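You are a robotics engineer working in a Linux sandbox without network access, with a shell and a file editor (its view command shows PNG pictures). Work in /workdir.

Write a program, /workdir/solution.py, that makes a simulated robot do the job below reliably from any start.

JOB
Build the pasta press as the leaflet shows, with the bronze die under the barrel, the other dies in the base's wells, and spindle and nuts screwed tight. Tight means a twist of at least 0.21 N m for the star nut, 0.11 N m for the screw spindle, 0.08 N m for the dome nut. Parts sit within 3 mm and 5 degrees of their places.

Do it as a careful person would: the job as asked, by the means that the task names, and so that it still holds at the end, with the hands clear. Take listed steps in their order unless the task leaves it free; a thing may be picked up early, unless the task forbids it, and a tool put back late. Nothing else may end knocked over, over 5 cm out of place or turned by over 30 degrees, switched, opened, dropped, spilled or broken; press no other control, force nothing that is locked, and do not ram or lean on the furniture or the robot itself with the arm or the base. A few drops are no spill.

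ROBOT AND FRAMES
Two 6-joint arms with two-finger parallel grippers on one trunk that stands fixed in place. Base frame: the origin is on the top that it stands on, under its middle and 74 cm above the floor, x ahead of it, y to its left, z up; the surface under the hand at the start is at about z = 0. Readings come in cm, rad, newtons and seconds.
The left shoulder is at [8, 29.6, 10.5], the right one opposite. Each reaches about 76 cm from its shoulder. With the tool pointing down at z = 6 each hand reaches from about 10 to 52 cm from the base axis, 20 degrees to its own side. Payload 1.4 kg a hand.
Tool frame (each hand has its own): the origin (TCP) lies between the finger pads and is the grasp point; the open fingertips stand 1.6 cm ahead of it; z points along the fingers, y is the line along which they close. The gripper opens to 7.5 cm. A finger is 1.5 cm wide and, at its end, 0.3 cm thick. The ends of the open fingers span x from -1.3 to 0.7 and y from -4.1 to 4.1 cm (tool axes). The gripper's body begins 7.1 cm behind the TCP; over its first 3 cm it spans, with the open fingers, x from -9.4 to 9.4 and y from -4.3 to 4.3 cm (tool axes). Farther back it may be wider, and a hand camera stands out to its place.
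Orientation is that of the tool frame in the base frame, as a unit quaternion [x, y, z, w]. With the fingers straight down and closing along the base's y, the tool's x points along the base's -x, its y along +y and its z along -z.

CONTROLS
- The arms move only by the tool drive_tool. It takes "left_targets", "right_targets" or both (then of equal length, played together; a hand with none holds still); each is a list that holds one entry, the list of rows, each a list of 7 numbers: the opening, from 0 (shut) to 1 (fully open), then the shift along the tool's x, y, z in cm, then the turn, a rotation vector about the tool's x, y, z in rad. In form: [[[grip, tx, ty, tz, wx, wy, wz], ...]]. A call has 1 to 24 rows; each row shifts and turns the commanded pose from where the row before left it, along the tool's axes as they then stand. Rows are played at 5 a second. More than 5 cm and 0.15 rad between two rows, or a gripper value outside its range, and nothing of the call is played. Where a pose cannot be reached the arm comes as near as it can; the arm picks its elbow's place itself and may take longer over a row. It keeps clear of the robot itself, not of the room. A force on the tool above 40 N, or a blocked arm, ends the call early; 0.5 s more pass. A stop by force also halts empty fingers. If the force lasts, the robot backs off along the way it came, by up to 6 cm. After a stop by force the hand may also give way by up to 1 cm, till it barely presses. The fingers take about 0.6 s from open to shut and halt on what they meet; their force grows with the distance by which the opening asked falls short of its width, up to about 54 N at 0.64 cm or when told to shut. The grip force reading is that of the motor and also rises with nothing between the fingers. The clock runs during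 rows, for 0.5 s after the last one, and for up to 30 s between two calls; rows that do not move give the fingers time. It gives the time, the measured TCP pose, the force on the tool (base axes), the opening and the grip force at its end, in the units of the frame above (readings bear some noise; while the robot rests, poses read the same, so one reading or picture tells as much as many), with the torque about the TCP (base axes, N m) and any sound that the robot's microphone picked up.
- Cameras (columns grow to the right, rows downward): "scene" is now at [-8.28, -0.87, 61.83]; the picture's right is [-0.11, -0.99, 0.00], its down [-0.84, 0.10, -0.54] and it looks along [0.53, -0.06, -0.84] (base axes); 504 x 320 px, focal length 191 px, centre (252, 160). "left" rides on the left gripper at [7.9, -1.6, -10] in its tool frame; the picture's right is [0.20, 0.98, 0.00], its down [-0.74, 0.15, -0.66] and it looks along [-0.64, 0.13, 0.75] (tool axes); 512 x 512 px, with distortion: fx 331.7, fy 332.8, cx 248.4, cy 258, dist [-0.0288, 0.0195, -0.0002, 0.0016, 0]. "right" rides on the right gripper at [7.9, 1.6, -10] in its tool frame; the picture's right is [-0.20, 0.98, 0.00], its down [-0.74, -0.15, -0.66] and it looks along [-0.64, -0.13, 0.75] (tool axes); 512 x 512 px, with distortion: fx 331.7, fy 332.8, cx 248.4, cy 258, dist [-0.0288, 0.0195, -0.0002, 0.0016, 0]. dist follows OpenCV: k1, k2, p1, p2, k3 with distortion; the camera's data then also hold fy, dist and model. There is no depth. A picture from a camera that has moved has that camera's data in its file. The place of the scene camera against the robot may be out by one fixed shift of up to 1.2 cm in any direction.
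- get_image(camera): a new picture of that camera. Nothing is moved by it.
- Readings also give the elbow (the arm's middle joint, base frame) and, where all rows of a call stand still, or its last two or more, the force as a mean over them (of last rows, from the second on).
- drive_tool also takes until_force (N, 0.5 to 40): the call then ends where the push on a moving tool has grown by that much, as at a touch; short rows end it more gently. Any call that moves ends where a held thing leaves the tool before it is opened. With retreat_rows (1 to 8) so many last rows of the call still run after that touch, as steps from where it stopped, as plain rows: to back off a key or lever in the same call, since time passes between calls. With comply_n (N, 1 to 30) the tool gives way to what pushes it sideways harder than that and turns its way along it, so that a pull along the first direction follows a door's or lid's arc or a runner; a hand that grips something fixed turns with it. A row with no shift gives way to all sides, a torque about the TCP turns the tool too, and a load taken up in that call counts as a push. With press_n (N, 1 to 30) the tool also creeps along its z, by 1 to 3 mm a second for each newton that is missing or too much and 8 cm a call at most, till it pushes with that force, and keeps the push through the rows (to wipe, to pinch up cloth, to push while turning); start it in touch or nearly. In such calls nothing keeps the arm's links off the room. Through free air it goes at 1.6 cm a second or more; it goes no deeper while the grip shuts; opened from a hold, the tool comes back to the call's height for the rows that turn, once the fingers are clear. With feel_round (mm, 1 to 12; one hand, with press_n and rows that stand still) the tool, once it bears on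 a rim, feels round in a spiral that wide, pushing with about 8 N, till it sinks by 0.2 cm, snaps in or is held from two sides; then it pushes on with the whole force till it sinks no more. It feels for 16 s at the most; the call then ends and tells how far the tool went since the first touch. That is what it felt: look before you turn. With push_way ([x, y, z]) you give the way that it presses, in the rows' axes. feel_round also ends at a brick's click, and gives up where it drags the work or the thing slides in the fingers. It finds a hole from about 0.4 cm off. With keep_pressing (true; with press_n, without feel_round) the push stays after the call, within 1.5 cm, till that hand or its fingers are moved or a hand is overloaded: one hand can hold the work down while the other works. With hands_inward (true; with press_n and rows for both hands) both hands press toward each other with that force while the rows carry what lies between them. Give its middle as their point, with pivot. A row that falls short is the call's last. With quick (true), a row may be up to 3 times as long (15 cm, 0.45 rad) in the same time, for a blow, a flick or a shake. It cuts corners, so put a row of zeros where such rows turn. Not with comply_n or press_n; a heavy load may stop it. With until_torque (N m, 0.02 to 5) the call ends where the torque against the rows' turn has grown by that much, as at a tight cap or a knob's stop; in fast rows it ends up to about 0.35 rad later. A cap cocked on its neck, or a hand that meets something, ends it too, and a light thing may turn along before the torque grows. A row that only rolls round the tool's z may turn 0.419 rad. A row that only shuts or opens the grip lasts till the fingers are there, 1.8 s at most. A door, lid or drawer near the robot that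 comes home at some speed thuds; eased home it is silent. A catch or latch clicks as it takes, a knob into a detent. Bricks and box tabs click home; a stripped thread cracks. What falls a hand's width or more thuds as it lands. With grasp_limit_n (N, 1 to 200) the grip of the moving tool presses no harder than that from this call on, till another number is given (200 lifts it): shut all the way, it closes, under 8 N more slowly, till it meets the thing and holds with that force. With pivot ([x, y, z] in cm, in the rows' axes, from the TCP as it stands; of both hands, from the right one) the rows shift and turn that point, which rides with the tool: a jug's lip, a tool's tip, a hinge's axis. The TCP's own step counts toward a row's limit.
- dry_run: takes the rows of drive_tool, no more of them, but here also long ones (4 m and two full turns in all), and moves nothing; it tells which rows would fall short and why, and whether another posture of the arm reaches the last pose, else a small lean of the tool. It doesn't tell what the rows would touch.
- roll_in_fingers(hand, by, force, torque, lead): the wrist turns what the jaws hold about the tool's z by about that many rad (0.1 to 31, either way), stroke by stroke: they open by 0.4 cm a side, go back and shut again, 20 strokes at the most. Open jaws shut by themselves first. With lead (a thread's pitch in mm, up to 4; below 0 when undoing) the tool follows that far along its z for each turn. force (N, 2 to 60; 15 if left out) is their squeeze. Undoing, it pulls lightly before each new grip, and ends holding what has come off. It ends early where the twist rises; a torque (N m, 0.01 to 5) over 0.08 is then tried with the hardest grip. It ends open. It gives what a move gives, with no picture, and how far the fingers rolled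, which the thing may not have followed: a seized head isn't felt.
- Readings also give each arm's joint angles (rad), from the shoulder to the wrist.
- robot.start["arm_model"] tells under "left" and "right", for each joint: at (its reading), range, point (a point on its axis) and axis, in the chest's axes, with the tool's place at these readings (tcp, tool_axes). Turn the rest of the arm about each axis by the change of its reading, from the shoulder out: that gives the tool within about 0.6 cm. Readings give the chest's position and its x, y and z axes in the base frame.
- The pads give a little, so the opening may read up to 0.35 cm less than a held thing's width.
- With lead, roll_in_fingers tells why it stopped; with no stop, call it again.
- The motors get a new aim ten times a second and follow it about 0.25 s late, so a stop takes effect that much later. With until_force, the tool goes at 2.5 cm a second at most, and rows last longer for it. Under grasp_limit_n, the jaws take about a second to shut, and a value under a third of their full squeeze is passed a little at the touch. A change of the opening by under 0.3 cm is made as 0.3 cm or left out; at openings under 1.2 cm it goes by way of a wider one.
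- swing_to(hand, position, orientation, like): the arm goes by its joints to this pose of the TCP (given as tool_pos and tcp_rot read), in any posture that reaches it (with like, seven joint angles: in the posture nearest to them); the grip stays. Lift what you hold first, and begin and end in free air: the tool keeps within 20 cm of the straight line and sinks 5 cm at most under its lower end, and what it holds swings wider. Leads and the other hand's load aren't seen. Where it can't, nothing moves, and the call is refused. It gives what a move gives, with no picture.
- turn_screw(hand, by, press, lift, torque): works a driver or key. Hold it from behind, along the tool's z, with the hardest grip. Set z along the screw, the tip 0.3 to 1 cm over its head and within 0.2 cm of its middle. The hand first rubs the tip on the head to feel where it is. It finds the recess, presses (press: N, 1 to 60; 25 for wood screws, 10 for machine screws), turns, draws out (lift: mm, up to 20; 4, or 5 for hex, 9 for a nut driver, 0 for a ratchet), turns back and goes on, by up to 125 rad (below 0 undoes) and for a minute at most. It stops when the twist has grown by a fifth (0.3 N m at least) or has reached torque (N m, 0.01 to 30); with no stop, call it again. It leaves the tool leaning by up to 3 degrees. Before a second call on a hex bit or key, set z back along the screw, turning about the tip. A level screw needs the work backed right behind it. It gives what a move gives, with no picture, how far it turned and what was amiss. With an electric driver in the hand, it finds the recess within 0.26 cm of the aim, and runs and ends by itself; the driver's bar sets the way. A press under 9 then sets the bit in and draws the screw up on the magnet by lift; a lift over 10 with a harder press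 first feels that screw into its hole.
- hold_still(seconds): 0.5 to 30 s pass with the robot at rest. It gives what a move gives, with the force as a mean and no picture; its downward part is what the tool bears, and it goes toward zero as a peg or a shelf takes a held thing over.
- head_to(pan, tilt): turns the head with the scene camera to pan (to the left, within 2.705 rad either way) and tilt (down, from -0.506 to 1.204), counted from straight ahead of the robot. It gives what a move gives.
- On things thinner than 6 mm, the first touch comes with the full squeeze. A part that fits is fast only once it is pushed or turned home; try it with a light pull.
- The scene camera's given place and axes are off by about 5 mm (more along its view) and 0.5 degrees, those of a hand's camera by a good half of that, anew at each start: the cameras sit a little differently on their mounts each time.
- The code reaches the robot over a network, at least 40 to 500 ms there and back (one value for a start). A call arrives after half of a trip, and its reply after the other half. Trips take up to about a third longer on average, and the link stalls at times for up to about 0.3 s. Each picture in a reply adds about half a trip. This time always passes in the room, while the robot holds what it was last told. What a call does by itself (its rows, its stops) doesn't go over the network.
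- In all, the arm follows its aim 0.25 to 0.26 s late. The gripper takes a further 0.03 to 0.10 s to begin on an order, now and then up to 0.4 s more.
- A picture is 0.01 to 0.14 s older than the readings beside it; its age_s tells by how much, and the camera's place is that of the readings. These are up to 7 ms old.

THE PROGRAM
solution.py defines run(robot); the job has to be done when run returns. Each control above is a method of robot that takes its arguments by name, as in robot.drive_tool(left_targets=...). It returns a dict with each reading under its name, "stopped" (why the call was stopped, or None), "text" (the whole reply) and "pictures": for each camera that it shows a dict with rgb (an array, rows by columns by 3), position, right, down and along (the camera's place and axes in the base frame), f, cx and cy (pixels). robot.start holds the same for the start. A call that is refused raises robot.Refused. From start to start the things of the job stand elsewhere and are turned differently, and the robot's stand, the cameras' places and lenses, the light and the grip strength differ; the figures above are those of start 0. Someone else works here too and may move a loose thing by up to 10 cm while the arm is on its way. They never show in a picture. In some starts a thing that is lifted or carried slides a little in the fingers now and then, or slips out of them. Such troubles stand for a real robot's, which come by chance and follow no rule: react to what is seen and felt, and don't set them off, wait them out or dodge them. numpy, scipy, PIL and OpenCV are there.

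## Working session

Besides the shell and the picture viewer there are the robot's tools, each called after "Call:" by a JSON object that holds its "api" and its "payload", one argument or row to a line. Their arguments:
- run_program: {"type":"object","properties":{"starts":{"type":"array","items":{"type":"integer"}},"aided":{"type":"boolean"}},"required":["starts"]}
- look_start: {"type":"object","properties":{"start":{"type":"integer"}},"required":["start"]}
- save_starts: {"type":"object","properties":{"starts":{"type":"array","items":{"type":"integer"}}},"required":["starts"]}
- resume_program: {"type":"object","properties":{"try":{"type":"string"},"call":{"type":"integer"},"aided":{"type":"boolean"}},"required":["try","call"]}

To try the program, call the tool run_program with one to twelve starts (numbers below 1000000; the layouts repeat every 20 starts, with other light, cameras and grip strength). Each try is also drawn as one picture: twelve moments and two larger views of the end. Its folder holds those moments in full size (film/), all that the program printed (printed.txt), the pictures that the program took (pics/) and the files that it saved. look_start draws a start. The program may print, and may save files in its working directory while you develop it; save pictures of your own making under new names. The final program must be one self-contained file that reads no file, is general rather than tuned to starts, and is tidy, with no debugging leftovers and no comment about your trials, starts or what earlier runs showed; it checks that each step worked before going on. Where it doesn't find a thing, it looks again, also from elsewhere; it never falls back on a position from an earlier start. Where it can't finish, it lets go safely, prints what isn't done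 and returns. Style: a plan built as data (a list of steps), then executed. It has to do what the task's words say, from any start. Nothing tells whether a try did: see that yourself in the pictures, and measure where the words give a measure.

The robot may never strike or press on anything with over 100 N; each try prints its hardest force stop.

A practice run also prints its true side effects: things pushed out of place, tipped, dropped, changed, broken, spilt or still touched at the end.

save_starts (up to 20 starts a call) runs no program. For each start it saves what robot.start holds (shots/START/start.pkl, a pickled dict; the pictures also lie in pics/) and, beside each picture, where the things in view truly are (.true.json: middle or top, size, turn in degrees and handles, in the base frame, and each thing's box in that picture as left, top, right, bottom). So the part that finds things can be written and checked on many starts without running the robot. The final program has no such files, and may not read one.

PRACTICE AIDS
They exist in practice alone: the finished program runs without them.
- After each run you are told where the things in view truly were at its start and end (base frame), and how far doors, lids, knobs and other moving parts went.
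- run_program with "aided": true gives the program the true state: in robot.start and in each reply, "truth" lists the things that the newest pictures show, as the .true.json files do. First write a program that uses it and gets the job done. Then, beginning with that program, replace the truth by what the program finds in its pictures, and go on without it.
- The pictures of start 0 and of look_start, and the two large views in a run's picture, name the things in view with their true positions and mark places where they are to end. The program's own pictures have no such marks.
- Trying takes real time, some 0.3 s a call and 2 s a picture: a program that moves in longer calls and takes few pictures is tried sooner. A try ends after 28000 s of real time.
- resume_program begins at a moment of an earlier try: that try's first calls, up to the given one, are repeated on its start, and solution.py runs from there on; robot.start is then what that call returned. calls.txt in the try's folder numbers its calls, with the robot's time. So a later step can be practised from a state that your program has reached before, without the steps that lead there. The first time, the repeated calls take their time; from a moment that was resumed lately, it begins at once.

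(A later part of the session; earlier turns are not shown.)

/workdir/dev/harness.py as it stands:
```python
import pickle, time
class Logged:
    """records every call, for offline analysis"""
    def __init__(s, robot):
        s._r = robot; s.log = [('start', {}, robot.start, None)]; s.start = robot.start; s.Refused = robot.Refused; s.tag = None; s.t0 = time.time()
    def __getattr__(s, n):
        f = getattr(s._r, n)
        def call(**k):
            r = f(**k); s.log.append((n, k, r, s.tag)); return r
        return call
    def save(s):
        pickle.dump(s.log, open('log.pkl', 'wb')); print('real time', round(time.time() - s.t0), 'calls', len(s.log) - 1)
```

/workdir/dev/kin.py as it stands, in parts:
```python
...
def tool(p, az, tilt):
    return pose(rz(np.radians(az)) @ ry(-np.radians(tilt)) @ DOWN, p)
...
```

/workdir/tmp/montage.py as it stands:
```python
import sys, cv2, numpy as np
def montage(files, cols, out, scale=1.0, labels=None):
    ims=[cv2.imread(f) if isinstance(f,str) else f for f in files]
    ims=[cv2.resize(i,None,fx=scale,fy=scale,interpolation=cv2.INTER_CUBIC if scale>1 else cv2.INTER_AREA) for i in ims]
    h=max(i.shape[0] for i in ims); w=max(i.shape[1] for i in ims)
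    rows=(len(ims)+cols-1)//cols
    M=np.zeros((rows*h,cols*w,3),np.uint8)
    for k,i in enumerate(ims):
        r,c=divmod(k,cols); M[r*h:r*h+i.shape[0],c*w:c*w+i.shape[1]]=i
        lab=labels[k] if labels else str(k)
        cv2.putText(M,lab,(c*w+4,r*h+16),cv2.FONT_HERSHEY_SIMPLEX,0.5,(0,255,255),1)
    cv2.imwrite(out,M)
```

```bash
cd /workdir; ls runs/*; cat runs/004*/printed.txt
```

```text
runs/002_start1:
pics

runs/003_start1:
calls.txt
film
film.png
pics
printed.txt
solution.py

runs/004_start1:
calls.txt
film
film.png
log.pkl
pics
printed.txt
solution.py
swing      t=  1.6 dq [ -4.207   9.177 -19.856  50.916 -11.501  -5.724] dp [-0.74 -0.1  -0.17] F [0.7, -1.5, 2.9] None
zero       t=  2.5 dq [ -0.207   9.177 -15.856  18.916  -5.501  -3.724] dp [-0.12  0.04  0.2 ] F [1.3, -1.8, 3.1] None
zero       t=  3.5 dq [ -0.207   9.177 -15.856  18.916  -5.501  -3.724] dp [-0.13  0.05  0.19] F [1.2, -1.2, 3.7] None
hold       t=  6.3 dq [ -0.207   7.177 -15.856  18.916  -5.501  -3.724] dp [-0.13  0.05  0.17] F [2.5, -1.6, 3.1] None
x+         t=  7.3 dq [  1.882  -1.773 -10.854  18.957  -2.61   -0.829] dp [-0.29  0.03  0.24] F [0.0, -0.4, 2.9] None
x+         t=  8.3 dq [ 3.827 -7.748 -6.715 22.876 -1.823 -0.037] dp [-0.47  0.05  0.14] F [-0.6, -0.7, 0.9] None
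x+         t=  9.2 dq [ 5.633 -6.746 -2.441 20.671  0.868  2.656] dp [-0.49  0.03 -0.04] F [-1.8, 0.0, 0.2] None
x+         t= 10.2 dq [ 8.308 -6.764  1.968 22.343  3.465  5.256] dp [-0.57  0.07 -0.21] F [-1.6, 0.1, -1.5] None
x+         t= 11.2 dq [  7.858 -10.802   6.512  22.89    3.976   7.768] dp [-0.69  0.02 -0.34] F [-1.5, 2.3, -1.4] None
x+         t= 12.3 dq [11.29  -8.857 11.19  22.313  6.402  8.196] dp [-0.73  0.06 -0.53] F [-1.9, 0.0, -2.0] None
x-         t= 13.3 dq [ 2.858  2.198  6.512 14.89   3.976  3.768] dp [-0.39 -0.05 -0.51] F [-0.6, 0.9, -1.1] None
x-         t= 14.3 dq [-0.692 10.236  1.968  9.343  1.465  1.256] dp [-0.1  -0.05 -0.41] F [1.3, 1.3, 0.4] None
x-         t= 15.3 dq [ 0.633 11.254 -2.441  2.671  0.868  0.656] dp [ 0.09  0.01 -0.17] F [1.4, 0.0, 0.6] None
x-         t= 16.2 dq [-3.173  9.252 -7.715 -4.124 -1.823 -2.037] dp [0.25 0.03 0.11] F [1.7, 0.7, 2.6] None
x-         t= 17.2 dq [ -2.118   8.227 -10.854 -11.043  -4.61   -4.829] dp [0.42 0.1  0.38] F [2.2, -1.0, 2.2] None
x-         t= 18.3 dq [ -2.207   9.177 -14.856 -16.084  -5.501  -5.724] dp [0.6  0.12 0.62] F [2.3, -0.7, 3.1] None
y+         t= 19.2 dq [ -6.563   6.462 -13.756 -14.992 -15.47  -11.724] dp [0.5  0.15 0.57] F [2.3, -1.1, 2.8] None
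y+         t= 20.2 dq [ -7.755   3.505 -12.524 -13.951 -14.315 -10.625] dp [0.46 0.13 0.58] F [1.7, -1.5, 2.7] None
y+         t= 21.2 dq [ -4.774   0.309 -11.161 -12.961 -13.028  -9.421] dp [0.37 0.17 0.55] F [1.7, -1.3, 1.4] None
y+         t= 22.2 dq [ -3.61   -2.121  -9.666 -12.021 -13.601 -10.112] dp [0.28 0.19 0.57] F [0.8, -1.7, 2.0] None
y+         t= 23.2 dq [ -1.255  -5.782  -8.04  -11.129 -12.026  -8.693] dp [0.22 0.17 0.56] F [0.6, -1.3, 1.3] None
y+         t= 24.1 dq [ -3.701  -5.668  -6.284 -10.286 -13.296  -9.162] dp [0.17 0.16 0.47] F [0.0, -2.4, 1.0] None
y-         t= 25.2 dq [  8.745  -1.782  -8.04  -11.129   0.974   3.307] dp [0.23 0.3  0.45] F [-0.5, 2.0, -0.3] None
y-         t= 26.2 dq [  9.39    1.879  -9.666 -12.021  11.399  10.888] dp [0.32 0.19 0.46] F [-0.2, 1.2, 1.0] None
y-         t= 27.2 dq [  7.226   5.309 -11.161 -12.961  16.972  11.579] dp [0.41 0.11 0.47] F [0.7, 2.1, 2.7] None
y-         t= 28.1 dq [ 10.245   6.505 -10.524 -13.951  17.685  12.375] dp [0.46 0.13 0.47] F [0.1, 2.2, 2.7] None
y-         t= 29.1 dq [ 10.437   9.462 -11.756 -14.992  19.53   12.276] dp [0.52 0.14 0.44] F [1.3, 3.0, 3.1] None
y-         t= 30.1 dq [  7.793  10.177 -12.856 -16.084  16.499  11.276] dp [0.56 0.1  0.44] F [1.6, 2.5, 2.4] None
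z+         t= 31.1 dq [  6.793   6.337   1.109 -19.209  13.499   8.276] dp [0.44 0.05 0.07] F [1.5, 1.3, 0.6] None
z+         t= 32.0 dq [  4.793   2.4    15.158 -20.321  13.499   6.276] dp [ 0.29  0.02 -0.34] F [0.4, 2.1, -3.0] None
z+         t= 33.0 dq [  2.793   0.366  24.294 -21.423  11.499   6.276] dp [ 0.14 -0.05 -0.62] F [-1.3, 1.1, -5.2] None
z+         t= 34.0 dq [  4.793  -3.764  20.518 -19.517  11.499   6.276] dp [ 0.13 -0.05 -0.42] F [-1.8, 0.6, -4.5] None
z+         t= 35.0 dq [  4.793  -7.99   22.832 -20.605  11.499   6.276] dp [ 0.08 -0.04 -0.44] F [-1.9, -0.1, -4.5] None
z+         t= 36.0 dq [  4.793 -10.312  23.239 -18.69   11.499   6.276] dp [ 0.04 -0.06 -0.38] F [-2.7, -0.1, -5.0] None
z-         t= 37.0 dq [ 4.793 -3.99   8.832 -6.605 11.499  6.276] dp [-0.01 -0.07 -0.13] F [-0.8, 0.5, -2.0] None
z-         t= 37.9 dq [ 4.793 -1.764 -5.482  3.483 11.499  6.276] dp [-0.01 -0.08  0.17] F [0.2, 1.3, 0.9] None
z-         t= 38.9 dq [  6.793   2.366 -13.706  13.577  13.499   6.276] dp [-0.06 -0.04  0.32] F [1.1, 0.4, 3.8] None
z-         t= 39.9 dq [  4.793   6.4   -14.842  19.679  11.499   6.276] dp [-0.15 -0.09  0.18] F [0.5, 0.7, 3.4] None
z-         t= 40.9 dq [  2.793  10.337 -19.891  19.791  11.499   6.276] dp [-0.05 -0.1   0.25] F [1.4, 1.8, 4.2] None
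z-         t= 41.9 dq [  2.793  12.177 -17.856  18.916  11.499   6.276] dp [-0.05 -0.1   0.12] F [3.1, 0.9, 3.5] None
big x+     t= 43.5 dq [ 6.119 -8.158 20.279 22.507 15.048  8.848] dp [-0.86 -0.19 -0.91] F [-2.5, -0.4, -3.7] None
zero       t= 44.5 dq [ 4.119 -5.158 17.279 17.507 12.048  4.848] dp [-0.64 -0.15 -0.72] F [-3.2, 1.0, -2.5] None
big x-     t= 46.0 dq [-11.207  12.177 -22.856 -25.084 -19.501 -16.724] dp [0.87 0.14 0.99] F [1.2, -1.5, 3.1] None
zero       t= 47.0 dq [ -9.207  10.177 -21.856 -14.084 -14.501 -10.724] dp [0.65 0.1  0.83] F [2.2, -1.7, 3.8] None
big y+     t= 48.6 dq [ -6.76   -6.167  18.542  -0.384 -33.933 -28.292] dp [-0.4   0.   -0.62] F [-0.9, -2.2, -4.1] None
zero       t= 49.6 dq [ -3.76   -6.167  18.542  -0.384 -12.933  -7.292] dp [-0.27 -0.1  -0.55] F [-1.7, -1.7, -4.4] None
big y-     t= 51.3 dq [  7.793   7.177 -14.856 -14.084  27.499  20.276] dp [ 0.55 -0.09  0.6 ] F [2.3, 3.1, 2.6] None
zero       t= 52.3 dq [  2.793   7.177 -12.856 -14.084  11.499   6.276] dp [0.5  0.05 0.57] F [1.1, 2.3, 3.2] None
big z+     t= 53.9 dq [  0.793 -11.387  29.226 -50.602   9.499   3.276] dp [ 0.65  0.   -0.04] F [-1.1, 0.3, -3.1] None
zero       t= 54.9 dq [  0.793  -9.387  27.226 -26.602   9.499   3.276] dp [ 0.22 -0.09 -0.4 ] F [-1.1, 0.6, -4.7] None
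big z-     t= 56.5 dq [  4.793  14.177 -15.856  39.916  11.499   6.276] dp [-0.46 -0.18 -0.22] F [1.7, 1.8, 2.9] None
zero       t= 57.4 dq [  2.793  10.177 -14.856  15.916  11.499   6.276] dp [ 0.   -0.09  0.08] F [1.6, 1.7, 3.6] None
q1+        t= 58.4 dq [ -3.207  10.177 -14.856  15.916   9.499   6.276] dp [ 0.031 -0.212  0.08 ] F [1.6, 0.8, 2.9] None
q1+        t= 59.4 dq [ -4.207  10.177 -14.856  15.916   8.499   6.276] dp [ 0.023 -0.213  0.07 ] F [1.7, -0.2, 2.4] None
q1+        t= 60.4 dq [ -2.207  10.177 -12.856  13.916   9.499   6.276] dp [ 0.017 -0.185  0.05 ] F [0.6, -1.4, 1.9] None
q1+        t= 61.4 dq [  0.793  10.177 -12.856  13.916   9.499   6.276] dp [ 0.012 -0.115  0.06 ] F [1.6, -0.4, 2.7] None
q1+        t= 62.3 dq [ -2.207  10.177 -12.856  13.916   9.499   6.276] dp [ 0.009 -0.166  0.04 ] F [1.2, -1.4, 3.0] None
q1-        t= 63.3 dq [  7.793  10.177 -12.856  13.916   9.499   6.276] dp [-0.048  0.035  0.03 ] F [1.2, 0.9, 2.6] None
q1-        t= 64.3 dq [  8.793  10.177 -12.856  13.916   8.499   4.276] dp [-0.063  0.105  0.04 ] F [1.4, 2.5, 3.1] None
q1-        t= 65.3 dq [  5.793  10.177 -12.856  13.916   8.499   3.276] dp [-0.037  0.017  0.01 ] F [0.2, 2.1, 3.2] None
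q1-        t= 66.2 dq [ 10.793  10.177 -12.856  13.916   8.499   4.276] dp [-0.059  0.108  0.01 ] F [0.9, -0.1, 2.1] None
q1-        t= 67.2 dq [  9.793  10.177 -10.856  13.916   8.499   3.276] dp [-0.06  0.11  0.01] F [1.1, 1.1, 2.4] None
q2+        t= 68.2 dq [  4.793   2.177 -10.856  13.916   6.499   3.276] dp [-0.123 -0.037  0.16 ] F [1.3, 2.1, 3.6] None
q2+        t= 69.2 dq [ 4.793 -5.823 -8.856 13.916  8.499  3.276] dp [-0.205 -0.043  0.291] F [0.0, 0.6, 2.6] None
q2+        t= 70.2 dq [ 4.793 -4.823 -8.856 13.916  8.499  3.276] dp [-0.216 -0.069  0.283] F [-1.8, 0.7, 1.4] None
q2+        t= 71.1 dq [ 4.793 -5.823 -8.856 13.916  8.499  3.276] dp [-0.245 -0.064  0.285] F [-0.7, 1.0, 1.1] None
q2+        t= 72.1 dq [ 4.793 -6.823 -7.856 13.916  8.499  3.276] dp [-0.213 -0.04   0.248] F [-0.6, 0.0, 0.9] None
q2-        t= 73.1 dq [ 6.793  5.177 -7.856 13.916  8.499  3.276] dp [-0.135 -0.004  0.025] F [0.0, 0.6, 2.6] None
q2-        t= 74.1 dq [-2.207  9.177 -7.856 13.916  6.499  3.276] dp [-0.066 -0.149 -0.097] F [0.6, 1.9, 1.7] None
q2-        t= 75.1 dq [-2.207 10.177 -7.856 13.916  6.499  3.276] dp [-0.065 -0.143 -0.109] F [1.9, 2.2, 3.4] None
q2-        t= 76.1 dq [ 0.793 13.177 -7.856 13.916  6.499  3.276] dp [-0.043 -0.107 -0.15 ] F [1.5, 1.1, 2.5] None
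q2-        t= 77.0 dq [-0.207  5.177 -8.856 13.916  6.499  3.276] dp [-0.1  -0.11  0.01] F [1.5, 1.8, 3.2] None
q3+        t= 78.0 dq [  0.793   5.177 -15.856  13.916   6.499   3.276] dp [-0.025 -0.058  0.312] F [1.4, -0.3, 3.2] None
q3+        t= 79.0 dq [ 2.793  3.177 -9.856 13.916  6.499  3.276] dp [-0.107 -0.076  0.163] F [2.1, 0.8, 4.0] None
q3+        t= 80.0 dq [  4.793   2.177 -17.856  13.916   8.499   4.276] dp [-0.027 -0.034  0.453] F [1.0, -1.0, 3.5] None
q3+        t= 81.0 dq [  2.793   2.177 -14.856  13.916   8.499   4.276] dp [-0.075 -0.041  0.372] F [1.2, -0.6, 3.1] None
q3+        t= 81.9 dq [  2.793   2.177 -17.856  13.916   6.499   3.276] dp [-0.021 -0.047  0.421] F [1.0, -0.1, 2.6] None
q3-        t= 82.9 dq [ 0.793  2.177 -9.856 13.916  6.499  3.276] dp [-0.125 -0.101  0.122] F [-0.5, 0.2, 1.6] None
q3-        t= 83.9 dq [ 0.793  2.177 -1.856 13.916  6.499  3.276] dp [-0.217 -0.114 -0.177] F [-1.3, -0.4, -0.1] None
q3-        t= 84.9 dq [-6.207  2.177  6.144 13.916 -0.501 -0.724] dp [-0.307 -0.216 -0.467] F [-1.1, 1.4, -0.8] None
q3-        t= 85.8 dq [-2.207  3.177 14.144 13.916  1.499 -0.724] dp [-0.385 -0.148 -0.748] F [-1.9, -1.5, -2.8] None
q3-        t= 86.8 dq [-4.207  3.177 19.144 13.916  1.499  1.276] dp [-0.45 -0.23 -0.96] F [-1.3, 0.5, -3.6] None
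q4+        t= 88.0 dq [-2.207  2.177 19.144 -6.084  1.499 -0.724] dp [-0.055 -0.071 -0.637] F [-0.4, -0.8, -4.6] None
q4+        t= 89.1 dq [ -0.207   2.177  17.144 -21.084   2.499   1.276] dp [ 0.225  0.03  -0.432] F [1.2, -0.5, -3.5] None
q4+        t= 90.1 dq [  0.793   3.177  17.144 -20.084   2.499   1.276] dp [ 0.2    0.061 -0.435] F [-0.6, -0.4, -3.6] None
q4+        t= 91.1 dq [  0.793   2.177  17.144 -22.084   1.499   1.276] dp [ 0.281  0.044 -0.386] F [0.0, -0.1, -3.2] None
q4+        t= 92.0 dq [  0.793   3.177  17.144 -18.084   1.499   1.276] dp [ 0.185  0.038 -0.446] F [-0.8, -0.5, -4.3] None
q4-        t= 93.0 dq [ 2.793  2.177 17.144  4.916  2.499  1.276] dp [-0.289 -0.066 -0.706] F [0.0, -1.5, -2.6] None
q4-        t= 94.0 dq [-0.207  2.177 15.144 19.916  1.499  1.276] dp [-0.6   -0.199 -0.885] F [-0.6, -0.1, -2.2] None
q4-        t= 95.0 dq [-0.207  3.177 15.144 25.916  1.499  1.276] dp [-0.685 -0.15  -0.932] F [-0.9, -0.5, -2.8] None
q4-        t= 96.0 dq [ 0.793  2.177 15.144 23.916  2.499  1.276] dp [-0.625 -0.151 -0.907] F [-0.4, -1.0, -2.2] None
q4-        t= 96.9 dq [ 0.793  3.177 15.144 25.916  2.499  1.276] dp [-0.66 -0.16 -0.94] F [-1.3, -0.6, -4.3] None
q5+        t= 97.9 dq [  0.793   2.177  13.144  16.916 -13.501   1.276] dp [-0.535  0.136 -0.778] F [-0.3, -0.7, -1.7] None
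q5+        t= 98.9 dq [ -0.207   2.177  12.144  16.916 -19.501   1.276] dp [-0.526  0.193 -0.781] F [-0.7, 0.1, -2.1] None
q5+        t= 99.9 dq [ -2.207   3.177  12.144  16.916 -20.501  -0.724] dp [-0.512  0.19  -0.779] F [0.0, -1.3, -1.4] None
q5+        t=100.9 dq [ -2.207   2.177  12.144  16.916 -19.501  -0.724] dp [-0.503  0.178 -0.761] F [-0.3, 0.0, -2.5] None
q5+        t=101.9 dq [ -2.207   2.177  12.144  16.916 -22.501  -0.724] dp [-0.51   0.196 -0.758] F [0.1, -0.2, -2.3] None
q5-        t=102.8 dq [ 0.793  2.177 12.144 16.916  3.499  1.276] dp [-0.453 -0.122 -0.701] F [0.3, -1.2, -1.1] None
q5-        t=103.8 dq [-0.207  2.177 12.144 16.916 14.499 -0.724] dp [-0.422 -0.36  -0.689] F [-1.0, 0.1, -1.8] None
q5-        t=104.8 dq [-2.207  2.177 12.144 16.916 13.499 -0.724] dp [-0.386 -0.387 -0.671] F [-0.6, 0.6, -1.7] None
q5-        t=105.8 dq [ 0.793  2.177 10.144 16.916 21.499  1.276] dp [-0.365 -0.434 -0.648] F [-1.1, -0.3, -1.3] None
q5-        t=106.8 dq [-2.207  2.177 10.144 15.916 15.499 -0.724] dp [-0.38 -0.4  -0.65] F [-1.1, 0.9, -2.8] None
q6+        t=107.7 dq [ -2.207   2.177  10.144  15.916   9.499 -15.724] dp [-0.365 -0.357 -0.631] F [0.1, 0.1, -1.9] None
q6+        t=108.7 dq [ -0.207   2.177  10.144  15.916   8.499 -14.724] dp [-0.392 -0.284 -0.632] F [-0.5, -0.7, -1.6] None
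q6+        t=109.7 dq [ 0.793  2.177 10.144 15.916  8.499 -9.724] dp [-0.38  -0.241 -0.636] F [-0.4, -0.6, -2.0] None
q6+        t=110.7 dq [ 0.793  2.177 10.144 15.916  8.499 -8.724] dp [-0.359 -0.228 -0.63 ] F [-1.1, -0.9, -2.2] None
q6+        t=111.6 dq [ -0.207   2.177  10.144  15.916   6.499 -13.724] dp [-0.339 -0.275 -0.616] F [-0.5, -0.1, -2.3] None
q6-        t=112.6 dq [-0.207  2.177  8.144 15.916  6.499  8.276] dp [-0.349 -0.188 -0.6  ] F [-1.5, -1.0, -2.3] None
q6-        t=113.6 dq [-2.207  2.177  8.144 15.916  6.499 12.276] dp [-0.34  -0.191 -0.596] F [-1.1, 0.1, -2.0] None
q6-        t=114.6 dq [-2.207  2.177  8.144 15.916  6.499 12.276] dp [-0.362 -0.184 -0.582] F [0.1, 0.7, -1.7] None
q6-        t=115.5 dq [-2.207  2.177  8.144 15.916  6.499 11.276] dp [-0.355 -0.217 -0.561] F [-0.7, 0.4, -2.5] None
q6-        t=116.5 dq [-2.207  2.177  8.144 15.916  6.499 11.276] dp [-0.35 -0.19 -0.55] F [-1.2, 0.7, -2.4] None
real time 236 calls 113
```

```bash
cd /workdir; ls -l --time-style=full-iso runs/004_start1 solution.py dev/harness.py | cut -c30-
```

```text
 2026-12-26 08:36:23.223551075 +0000 dev/harness.py
 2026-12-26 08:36:23.226584234 +0000 solution.py



386 1970-01-01 00:00:00.000000000 +0000 calls.txt
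096 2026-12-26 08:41:20.606268709 +0000 film
937 1970-01-01 00:00:00.000000000 +0000 film.png
953 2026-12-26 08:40:59.250268709 +0000 log.pkl
096 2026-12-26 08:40:59.236352352 +0000 pics
227 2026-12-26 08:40:59.250268709 +0000 printed.txt
713 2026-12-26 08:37:01.928526447 +0000 solution.py
```

```bash
cd /workdir; cat > dev/harness.py <<'E'
import pickle, time
class Logged:
    """records every call, for offline analysis"""
    def __init__(s, robot):
        s._r = robot; s.log = [('start', {}, robot.start, None, 0)]; s.start = robot.start; s.Refused = robot.Refused; s.tag = None; s.t0 = time.time()
    def __getattr__(s, n):
        f = getattr(s._r, n)
        def call(**k):
            t = time.time(); r = f(**k); s.log.append((n, k, r, s.tag, time.time() - t)); return r
        return call
    def save(s):
        pickle.dump(s.log, open('log.pkl', 'wb')); print('real time', round(time.time() - s.t0), 'calls', len(s.log) - 1, 'began', time.strftime('%X', time.gmtime(s.t0)))
E
cat > solution.py <<'E'
import sys; sys.path.insert(0,'/workdir/dev')
from kin import *
from harness import Logged
def run(robot):
    robot=Logged(robot)
    try: go(robot)
    finally: robot.save()
def go(robot):
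    def sw(h,p,az,t,pic=True):
        T=tool(p,az,t)
        try: robot.swing_to(hand=h,position=list(T[:3,3]),orientation=list(Rot.from_matrix(T[:3,:3]).as_quat()))
        except robot.Refused as e: print('refused',p,e); return
        if pic: robot.get_image(camera=h)
    L,R='left','right'
    sw(L,(37,34,17),5,15,False)
    sw(L,(30,35,17),0,30); sw(L,(32,38,7),10,30); sw(L,(30,33,14),0,45,False); sw(L,(33,27.5,14),0,60); sw(L,(32,27.5,8),0,55)
    sw(L,(31,33,19),0,45,False); sw(L,(41,37,15),10,25); sw(L,(33,27,24),-10,45,False); sw(L,(31,17.5,24),-25,45); sw(L,(30,17.5,21),-25,75)
    sw(L,(24,15,26),-30,35); sw(L,(24,14,12),-35,30); sw(L,(18,16.6,12),-50,10,False); sw(L,(14.5,16,6),-60,0); sw(L,(19,28,10),-10,0,False); sw(L,(19,32.4,5),0,0)
    sw(L,(25,30,25),0,45,False)
    sw(R,(33,-35.9,6),0,0); sw(R,(32,-35.9,5),0,35); sw(R,(25,-35,10),0,10,False); sw(R,(22,-35,5),0,0); sw(R,(26,-26,11),10,10,False); sw(R,(25,-25.3,7.5),10,35); sw(R,(35,-20.2,11),15,10)
    sw(R,(32,-5,7),40,20); sw(R,(18,-11,7),55,0); sw(R,(28,-5,14),45,30)
    sw(R,(36,-15,28),0,45,False); sw(L,(30,8,38),-60,85); sw(L,(26,2,40),-70,80); 
    robot.head_to(pan=-0.4,tilt=0.7); robot.get_image(camera='scene')
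    robot.hold_still(seconds=10)
E
```

```text
(no output)
```

Call:
{"api": "run_program", "payload": {
  "starts": [1,21,41],
  "aided": true
}}

```text
start 1: the program ran to its end; ended at 58 s after 53 calls; force stops 0; side effects: none; picture: runs/005_start1/film.png
truly, at the start (base frame, cm): press base middle [31.0, 10.1, 10.8], turned -87.0 degrees; short pillar middle [42.7, 36.8, 3.6], turned -77.0 degrees; long pillar middle [41.5, 42.2, 5.6], turned -77.0 degrees; brass washer middle [35.5, 40.8, 1.8], turned -77.0 degrees; short pillar middle [45.2, 26.1, 3.6], turned -77.0 degrees; long pillar middle [43.9, 31.4, 5.6], turned -77.0 degrees; brass washer middle [36.7, 35.4, 1.8], turned -77.0 degrees; die plate middle [17.4, -11.3, 0.7], turned -121.0 degrees; crosshead bar middle [13.4, 16.6, 1.1], turned -91.0 degrees; bronze die middle [34.0, -4.5, 0.7], turned -110.0 degrees; white die middle [34.0, -12.7, 0.7], turned -85.0 degrees; brass barrel middle [36.3, -20.2, 3.1], turned -91.0 degrees; nylon piston middle [27.4, -25.3, 2.5], turned -108.0 degrees; hand wheel middle [33.0, -35.9, 1.2], turned -86.0 degrees; star nut middle [18.8, 32.4, 1.0], turned -78.0 degrees; screw spindle middle [38.2, 27.4, 6.8], turned -77.0 degrees
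truly, at the end (base frame, cm): press base middle [31.0, 10.1, 10.8], turned -87.0 degrees; short pillar middle [42.6, 37.3, 3.6], turned -79.0 degrees; short pillar middle [44.7, 26.5, 3.6], turned -79.0 degrees; long pillar middle [43.6, 31.9, 5.6], turned -79.0 degrees; brass washer middle [36.5, 36.2, 1.8], turned -79.0 degrees; die plate middle [17.4, -11.3, 0.7], turned -121.0 degrees; bronze die middle [34.0, -4.5, 0.7], turned -110.0 degrees; white die middle [34.0, -12.7, 0.7], turned -85.0 degrees; brass barrel middle [36.3, -20.2, 3.1], turned -91.0 degrees; nylon piston middle [27.4, -25.3, 2.5], turned -108.0 degrees; hand wheel middle [33.0, -35.9, 1.2], turned -86.0 degrees; screw spindle middle [37.8, 28.0, 6.8], turned -78.0 degrees; dome nut middle [24.6, -35.4, 1.0], turned -100.0 degrees; leaflet middle [54.2, -11.9, 13.3], turned -94.0 degrees
refused (19, 32.4, 5) it found no way there; nothing moved
refused (25, -25.3, 7.5) it found no way there; nothing moved
real time 94 calls 51 began 08:42:54

start 21: the program ran to its end; ended at 45 s after 53 calls; force stops 0; side effects: none; picture: runs/005_start21/film.png
truly, at the start (base frame, cm): press base middle [31.0, 10.1, 10.8], turned -87.0 degrees; short pillar middle [42.7, 36.8, 3.6], turned -77.0 degrees; long pillar middle [41.5, 42.2, 5.6], turned -77.0 degrees; brass washer middle [35.5, 40.8, 1.8], turned -77.0 degrees; short pillar middle [45.2, 26.1, 3.6], turned -77.0 degrees; long pillar middle [43.9, 31.4, 5.6], turned -77.0 degrees; brass washer middle [36.7, 35.4, 1.8], turned -77.0 degrees; die plate middle [17.4, -11.3, 0.7], turned -121.0 degrees; crosshead bar middle [13.4, 16.6, 1.1], turned -91.0 degrees; bronze die middle [34.0, -4.5, 0.7], turned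 -110.0 degrees; white die middle [34.0, -12.7, 0.7], turned -85.0 degrees; brass barrel middle [36.3, -20.2, 3.1], turned -91.0 degrees; nylon piston middle [27.4, -25.3, 2.5], turned -108.0 degrees; hand wheel middle [33.0, -35.9, 1.2], turned -86.0 degrees; star nut middle [18.8, 32.4, 1.0], turned -78.0 degrees; screw spindle middle [38.2, 27.4, 6.8], turned -77.0 degrees
truly, at the end (base frame, cm): press base middle [31.0, 10.1, 10.8], turned -87.0 degrees; short pillar middle [42.5, 37.4, 3.6], turned -79.0 degrees; short pillar middle [44.6, 26.6, 3.6], turned -79.0 degrees; long pillar middle [43.5, 32.0, 5.6], turned -79.0 degrees; brass washer middle [36.4, 36.2, 1.8], turned -79.0 degrees; die plate middle [17.4, -11.3, 0.7], turned -121.0 degrees; bronze die middle [34.0, -4.5, 0.7], turned -110.0 degrees; white die middle [34.0, -12.7, 0.7], turned -85.0 degrees; brass barrel middle [36.3, -20.2, 3.1], turned -91.0 degrees; nylon piston middle [27.4, -25.3, 2.5], turned -108.0 degrees; hand wheel middle [33.0, -35.9, 1.2], turned -86.0 degrees; screw spindle middle [37.7, 28.1, 6.8], turned -79.0 degrees; dome nut middle [24.6, -35.4, 1.0], turned -100.0 degrees; leaflet middle [54.2, -11.9, 13.3], turned -94.0 degrees
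refused (19, 32.4, 5) it found no way there; nothing moved
refused (25, -25.3, 7.5) it found no way there; nothing moved
real time 85 calls 51 began 08:42:53

start 41: the program ran to its end; ended at 65 s after 53 calls; force stops 0; side effects: none; picture: runs/005_start41/film.png
truly, at the start (base frame, cm): press base middle [31.0, 10.1, 10.8], turned -87.0 degrees; short pillar middle [42.7, 36.8, 3.6], turned -77.0 degrees; long pillar middle [41.5, 42.2, 5.6], turned -77.0 degrees; brass washer middle [35.5, 40.8, 1.8], turned -77.0 degrees; short pillar middle [45.2, 26.1, 3.6], turned -77.0 degrees; long pillar middle [43.9, 31.4, 5.6], turned -77.0 degrees; brass washer middle [36.7, 35.4, 1.8], turned -77.0 degrees; die plate middle [17.4, -11.3, 0.7], turned -121.0 degrees; crosshead bar middle [13.4, 16.6, 1.1], turned -91.0 degrees; bronze die middle [34.0, -4.5, 0.7], turned -110.0 degrees; white die middle [34.0, -12.7, 0.7], turned -85.0 degrees; brass barrel middle [36.3, -20.2, 3.1], turned -91.0 degrees; nylon piston middle [27.4, -25.3, 2.5], turned -108.0 degrees; hand wheel middle [33.0, -35.9, 1.2], turned -86.0 degrees; star nut middle [18.8, 32.4, 1.0], turned -78.0 degrees; screw spindle middle [38.2, 27.4, 6.8], turned -77.0 degrees
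truly, at the end (base frame, cm): press base middle [31.0, 10.1, 10.8], turned -87.0 degrees; short pillar middle [42.6, 37.4, 3.6], turned -79.0 degrees; short pillar middle [44.7, 26.6, 3.6], turned -79.0 degrees; long pillar middle [43.6, 32.0, 5.6], turned -79.0 degrees; brass washer middle [36.5, 36.3, 1.8], turned -79.0 degrees; die plate middle [17.4, -11.3, 0.7], turned -121.0 degrees; bronze die middle [34.0, -4.5, 0.7], turned -110.0 degrees; white die middle [34.0, -12.7, 0.7], turned -85.0 degrees; brass barrel middle [36.3, -20.2, 3.1], turned -91.0 degrees; nylon piston middle [27.4, -25.3, 2.5], turned -108.0 degrees; hand wheel middle [33.0, -35.9, 1.2], turned -86.0 degrees; screw spindle middle [37.8, 28.0, 6.8], turned -79.0 degrees; dome nut middle [24.6, -35.4, 1.0], turned -100.0 degrees; leaflet middle [54.2, -11.9, 13.3], turned -94.0 degrees
refused (19, 32.4, 5) it found no way there; nothing moved
refused (25, -25.3, 7.5) it found no way there; nothing moved
real time 104 calls 51 began 08:42:55
```

```bash
cd /workdir; ls runs; tail -n3 runs/00[567]*/printed.txt; python3 -c "
import pickle,glob
for f in sorted(glob.glob('runs/00[567]*/log.pkl')):
    L=pickle.load(open(f,'rb'))
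    print([(l[0][:3],round(l[4],1)) for l in L[1:12]+L[-4:]])
"
```

```text
002_start1
003_start1
004_start1
005_start1
005_start21
005_start41
==> runs/005_start1/printed.txt <==
refused (19, 32.4, 5) it found no way there; nothing moved
refused (25, -25.3, 7.5) it found no way there; nothing moved
real time 94 calls 51 began 08:42:54

==> runs/005_start21/printed.txt <==
refused (19, 32.4, 5) it found no way there; nothing moved
refused (25, -25.3, 7.5) it found no way there; nothing moved
real time 85 calls 51 began 08:42:53

==> runs/005_start41/printed.txt <==
refused (19, 32.4, 5) it found no way there; nothing moved
refused (25, -25.3, 7.5) it found no way there; nothing moved
real time 104 calls 51 began 08:42:55
[('swi', 1.6), ('swi', 3.0), ('get', 2.1), ('swi', 2.5), ('get', 1.6), ('swi', 1.6), ('swi', 1.9), ('get', 1.4), ('swi', 1.3), ('get', 1.3), ('swi', 1.4), ('get', 2.0), ('hea', 1.5), ('get', 1.3), ('hol', 11.0)]
[('swi', 3.2), ('swi', 2.8), ('get', 1.5), ('swi', 1.2), ('get', 1.2), ('swi', 1.3), ('swi', 1.5), ('get', 1.5), ('swi', 1.2), ('get', 1.2), ('swi', 1.5), ('get', 1.4), ('hea', 1.5), ('get', 1.5), ('hol', 10.3)]
[('swi', 2.3), ('swi', 2.5), ('get', 1.9), ('swi', 1.7), ('get', 1.6), ('swi', 1.7), ('swi', 2.1), ('get', 1.5), ('swi', 1.5), ('get', 1.4), ('swi', 1.7), ('get', 1.6), ('hea', 1.8), ('get', 1.4), ('hol', 11.5)]
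```

```bash
cd /workdir; python3 -c "
import sys,glob,pickle; sys.path.insert(0,'tmp')
from montage import *
L=pickle.load(open('runs/005_start21/log.pkl','rb'))
ims=[];lab=[]
for i,l in enumerate(L):
    if l[0]=='get_image':
        for c,p in l[2]['pictures'].items():
            im=p['rgb'][:,:,::-1]
            ims.append((im if c=='scene' else im[::-1,::-1]).copy()); lab.append(f'{i} {c}')
            print(i,[(t['name'],t['centre']) for t in l[2]['truth'] if t['name']=='screw spindle'] if isinstance(l[2]['truth'],list) else l[2]['truth'].keys())
montage(ims[:12],4,'tmp/m0.png',labels=lab[:12]); montage(ims[12:],4,'tmp/m1.png',labels=lab[12:])
"
```

```text
3 []
5 []
8 [('screw spindle', [37.7, 28.1, 6.8])]
10 [('screw spindle', [37.7, 28.1, 6.8])]
13 [('screw spindle', [37.7, 28.1, 6.8])]
16 [('screw spindle', [37.7, 28.1, 6.8])]
18 [('screw spindle', [37.7, 28.1, 6.8])]
20 [('screw spindle', [37.7, 28.1, 6.8])]
22 [('screw spindle', [37.7, 28.1, 6.8])]
25 [('screw spindle', [37.7, 28.1, 6.8])]
29 [('screw spindle', [37.7, 28.1, 6.8])]
31 [('screw spindle', [37.7, 28.1, 6.8])]
34 [('screw spindle', [37.7, 28.1, 6.8])]
37 [('screw spindle', [37.7, 28.1, 6.8])]
39 [('screw spindle', [37.7, 28.1, 6.8])]
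41 []
43 []
46 []
48 []
50 [('screw spindle', [37.7, 28.1, 6.8])]
```

View /workdir/tmp/m0.png

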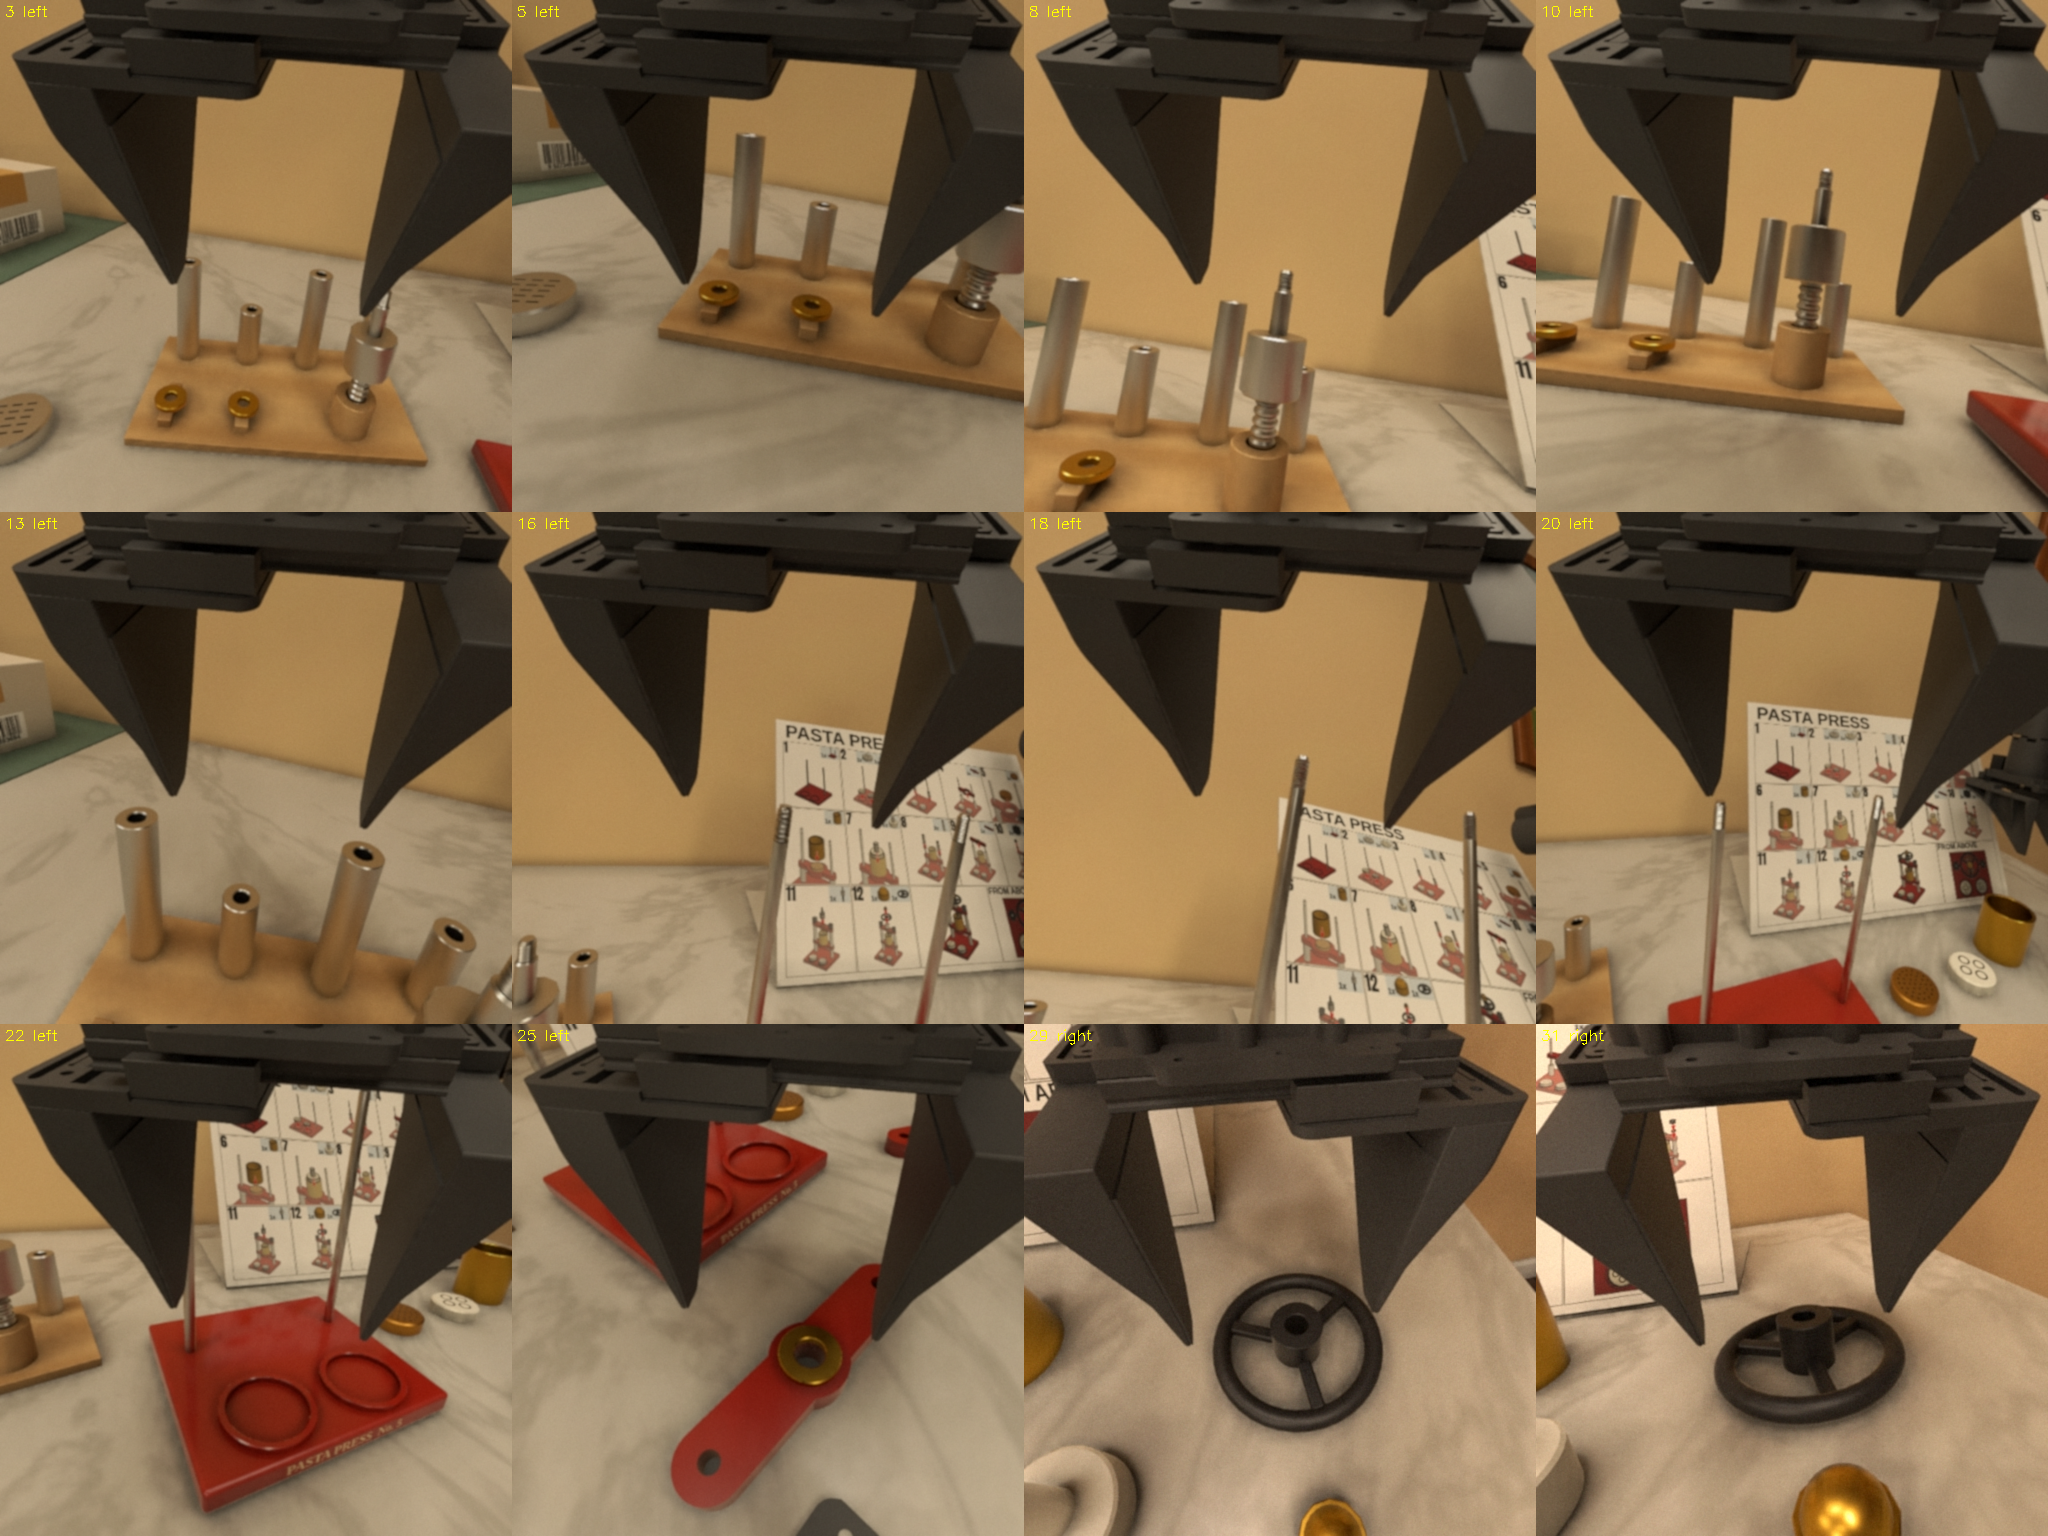

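View /workdir/tmp/m1.png

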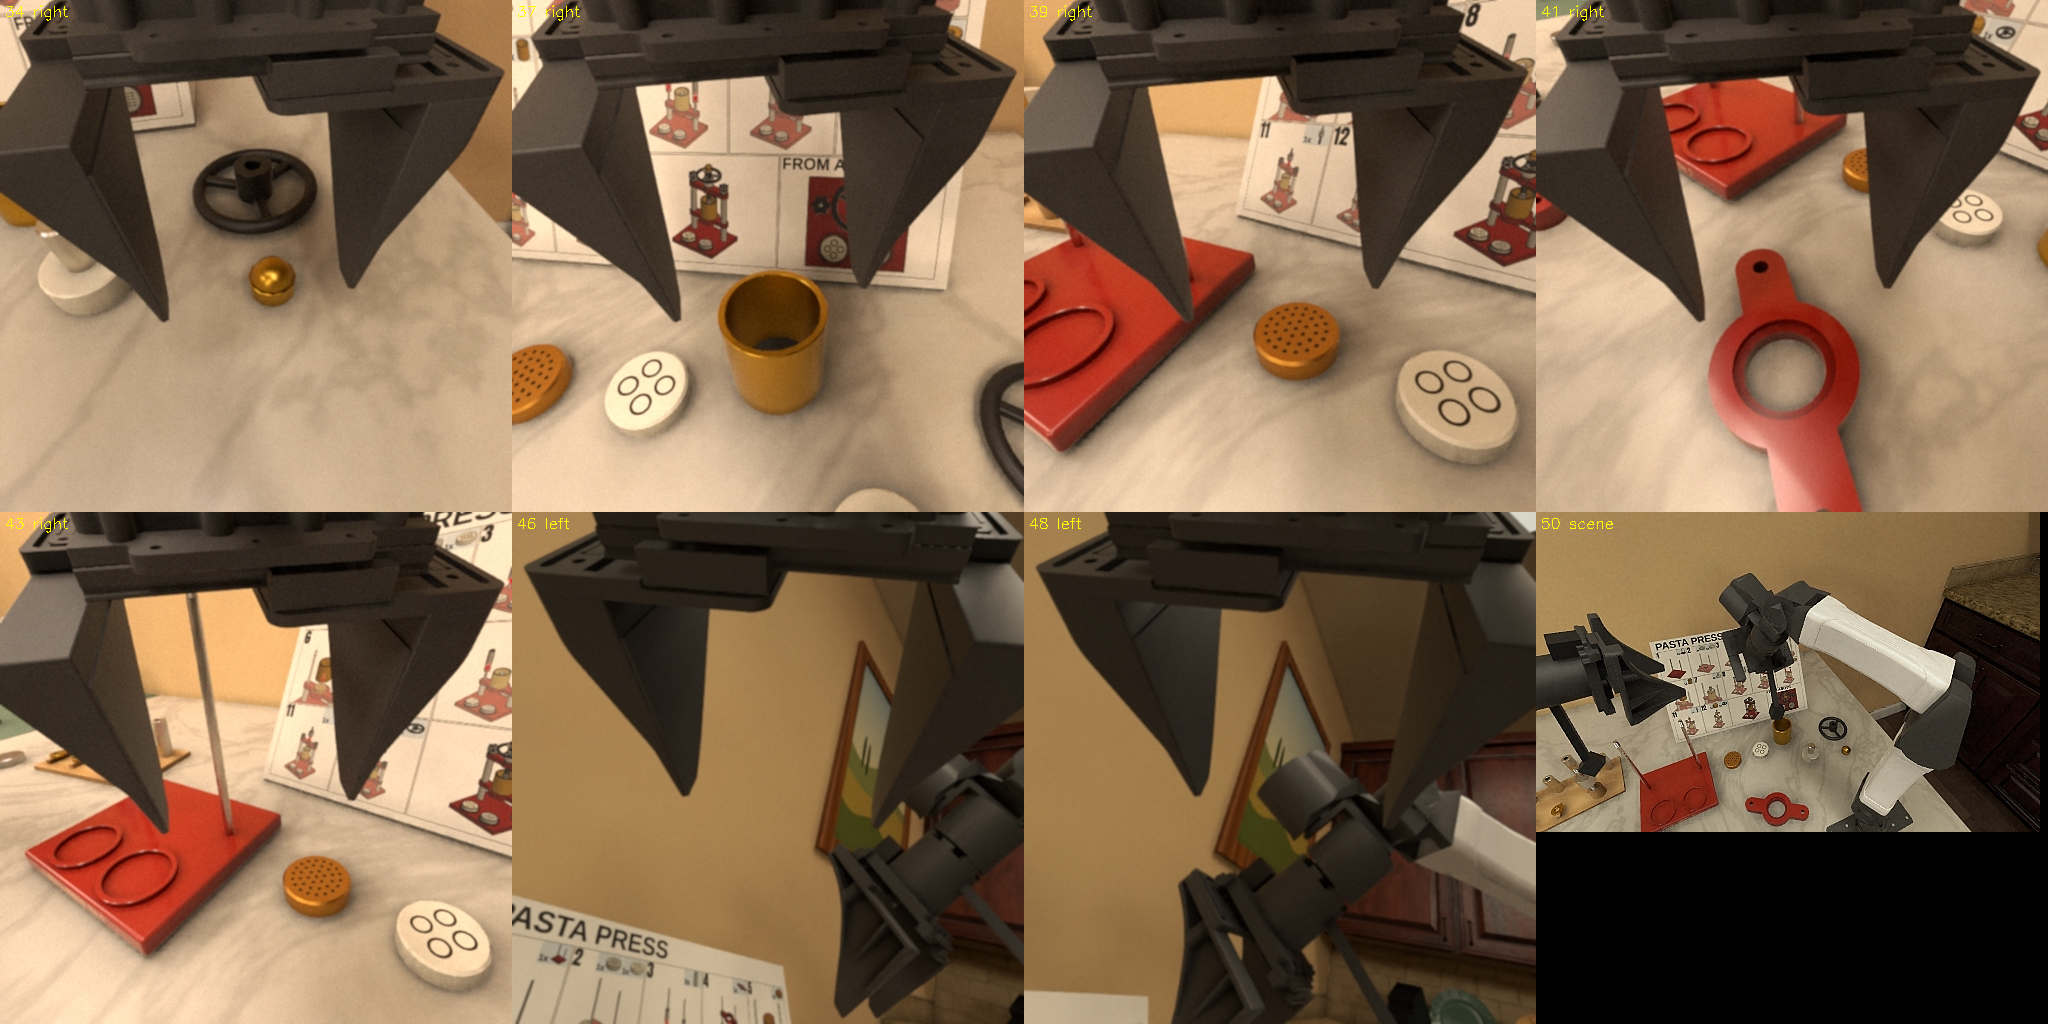

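```bash
cd /workdir; cat > tmp/crop.py <<'E'
import sys,glob,pickle; sys.path.insert(0,'/workdir/tmp')
from montage import *
_c={}
def load(run):
    if run not in _c: _c[run]=pickle.load(open(glob.glob(f'/workdir/runs/{run}*/log.pkl')[0] if '_' not in run else f'/workdir/runs/{run}/log.pkl','rb'))
    return _c[run]
def pic(run,i):
    return list(load(run)[i][2]['pictures'].items())[0]
def up(run,i):
    c,p=pic(run,i); im=p['rgb'][:,:,::-1]
    return (im if c=='scene' else im[::-1,::-1]).copy()
def crop(run,i,x,y,w,size=400):
    im=up(run,i); im=cv2.copyMakeBorder(im,w,w,w,w,cv2.BORDER_CONSTANT)
    return cv2.resize(im[y+w-w//2:y+w+w//2,x+w-w//2:x+w+w//2],(size,size),interpolation=cv2.INTER_CUBIC)
E
python3 -c "
import sys; sys.path.insert(0,'tmp')
from crop import *
r='005_start41'
montage([crop(r,18,275,280,100),crop(r,16,270,320,80),crop(r,8,255,330,160),crop(r,10,280,280,240),crop(r,5,295,315,70),crop(r,13,360,350,70),crop(r,25,290,335,120),crop(r,29,270,300,80),crop(r,34,272,280,80),crop(r,41,250,370,180),crop(r,22,270,390,120),crop(r,50,90,200,180)],4,'tmp/m0.png')
"
```

```text
(no output)
```

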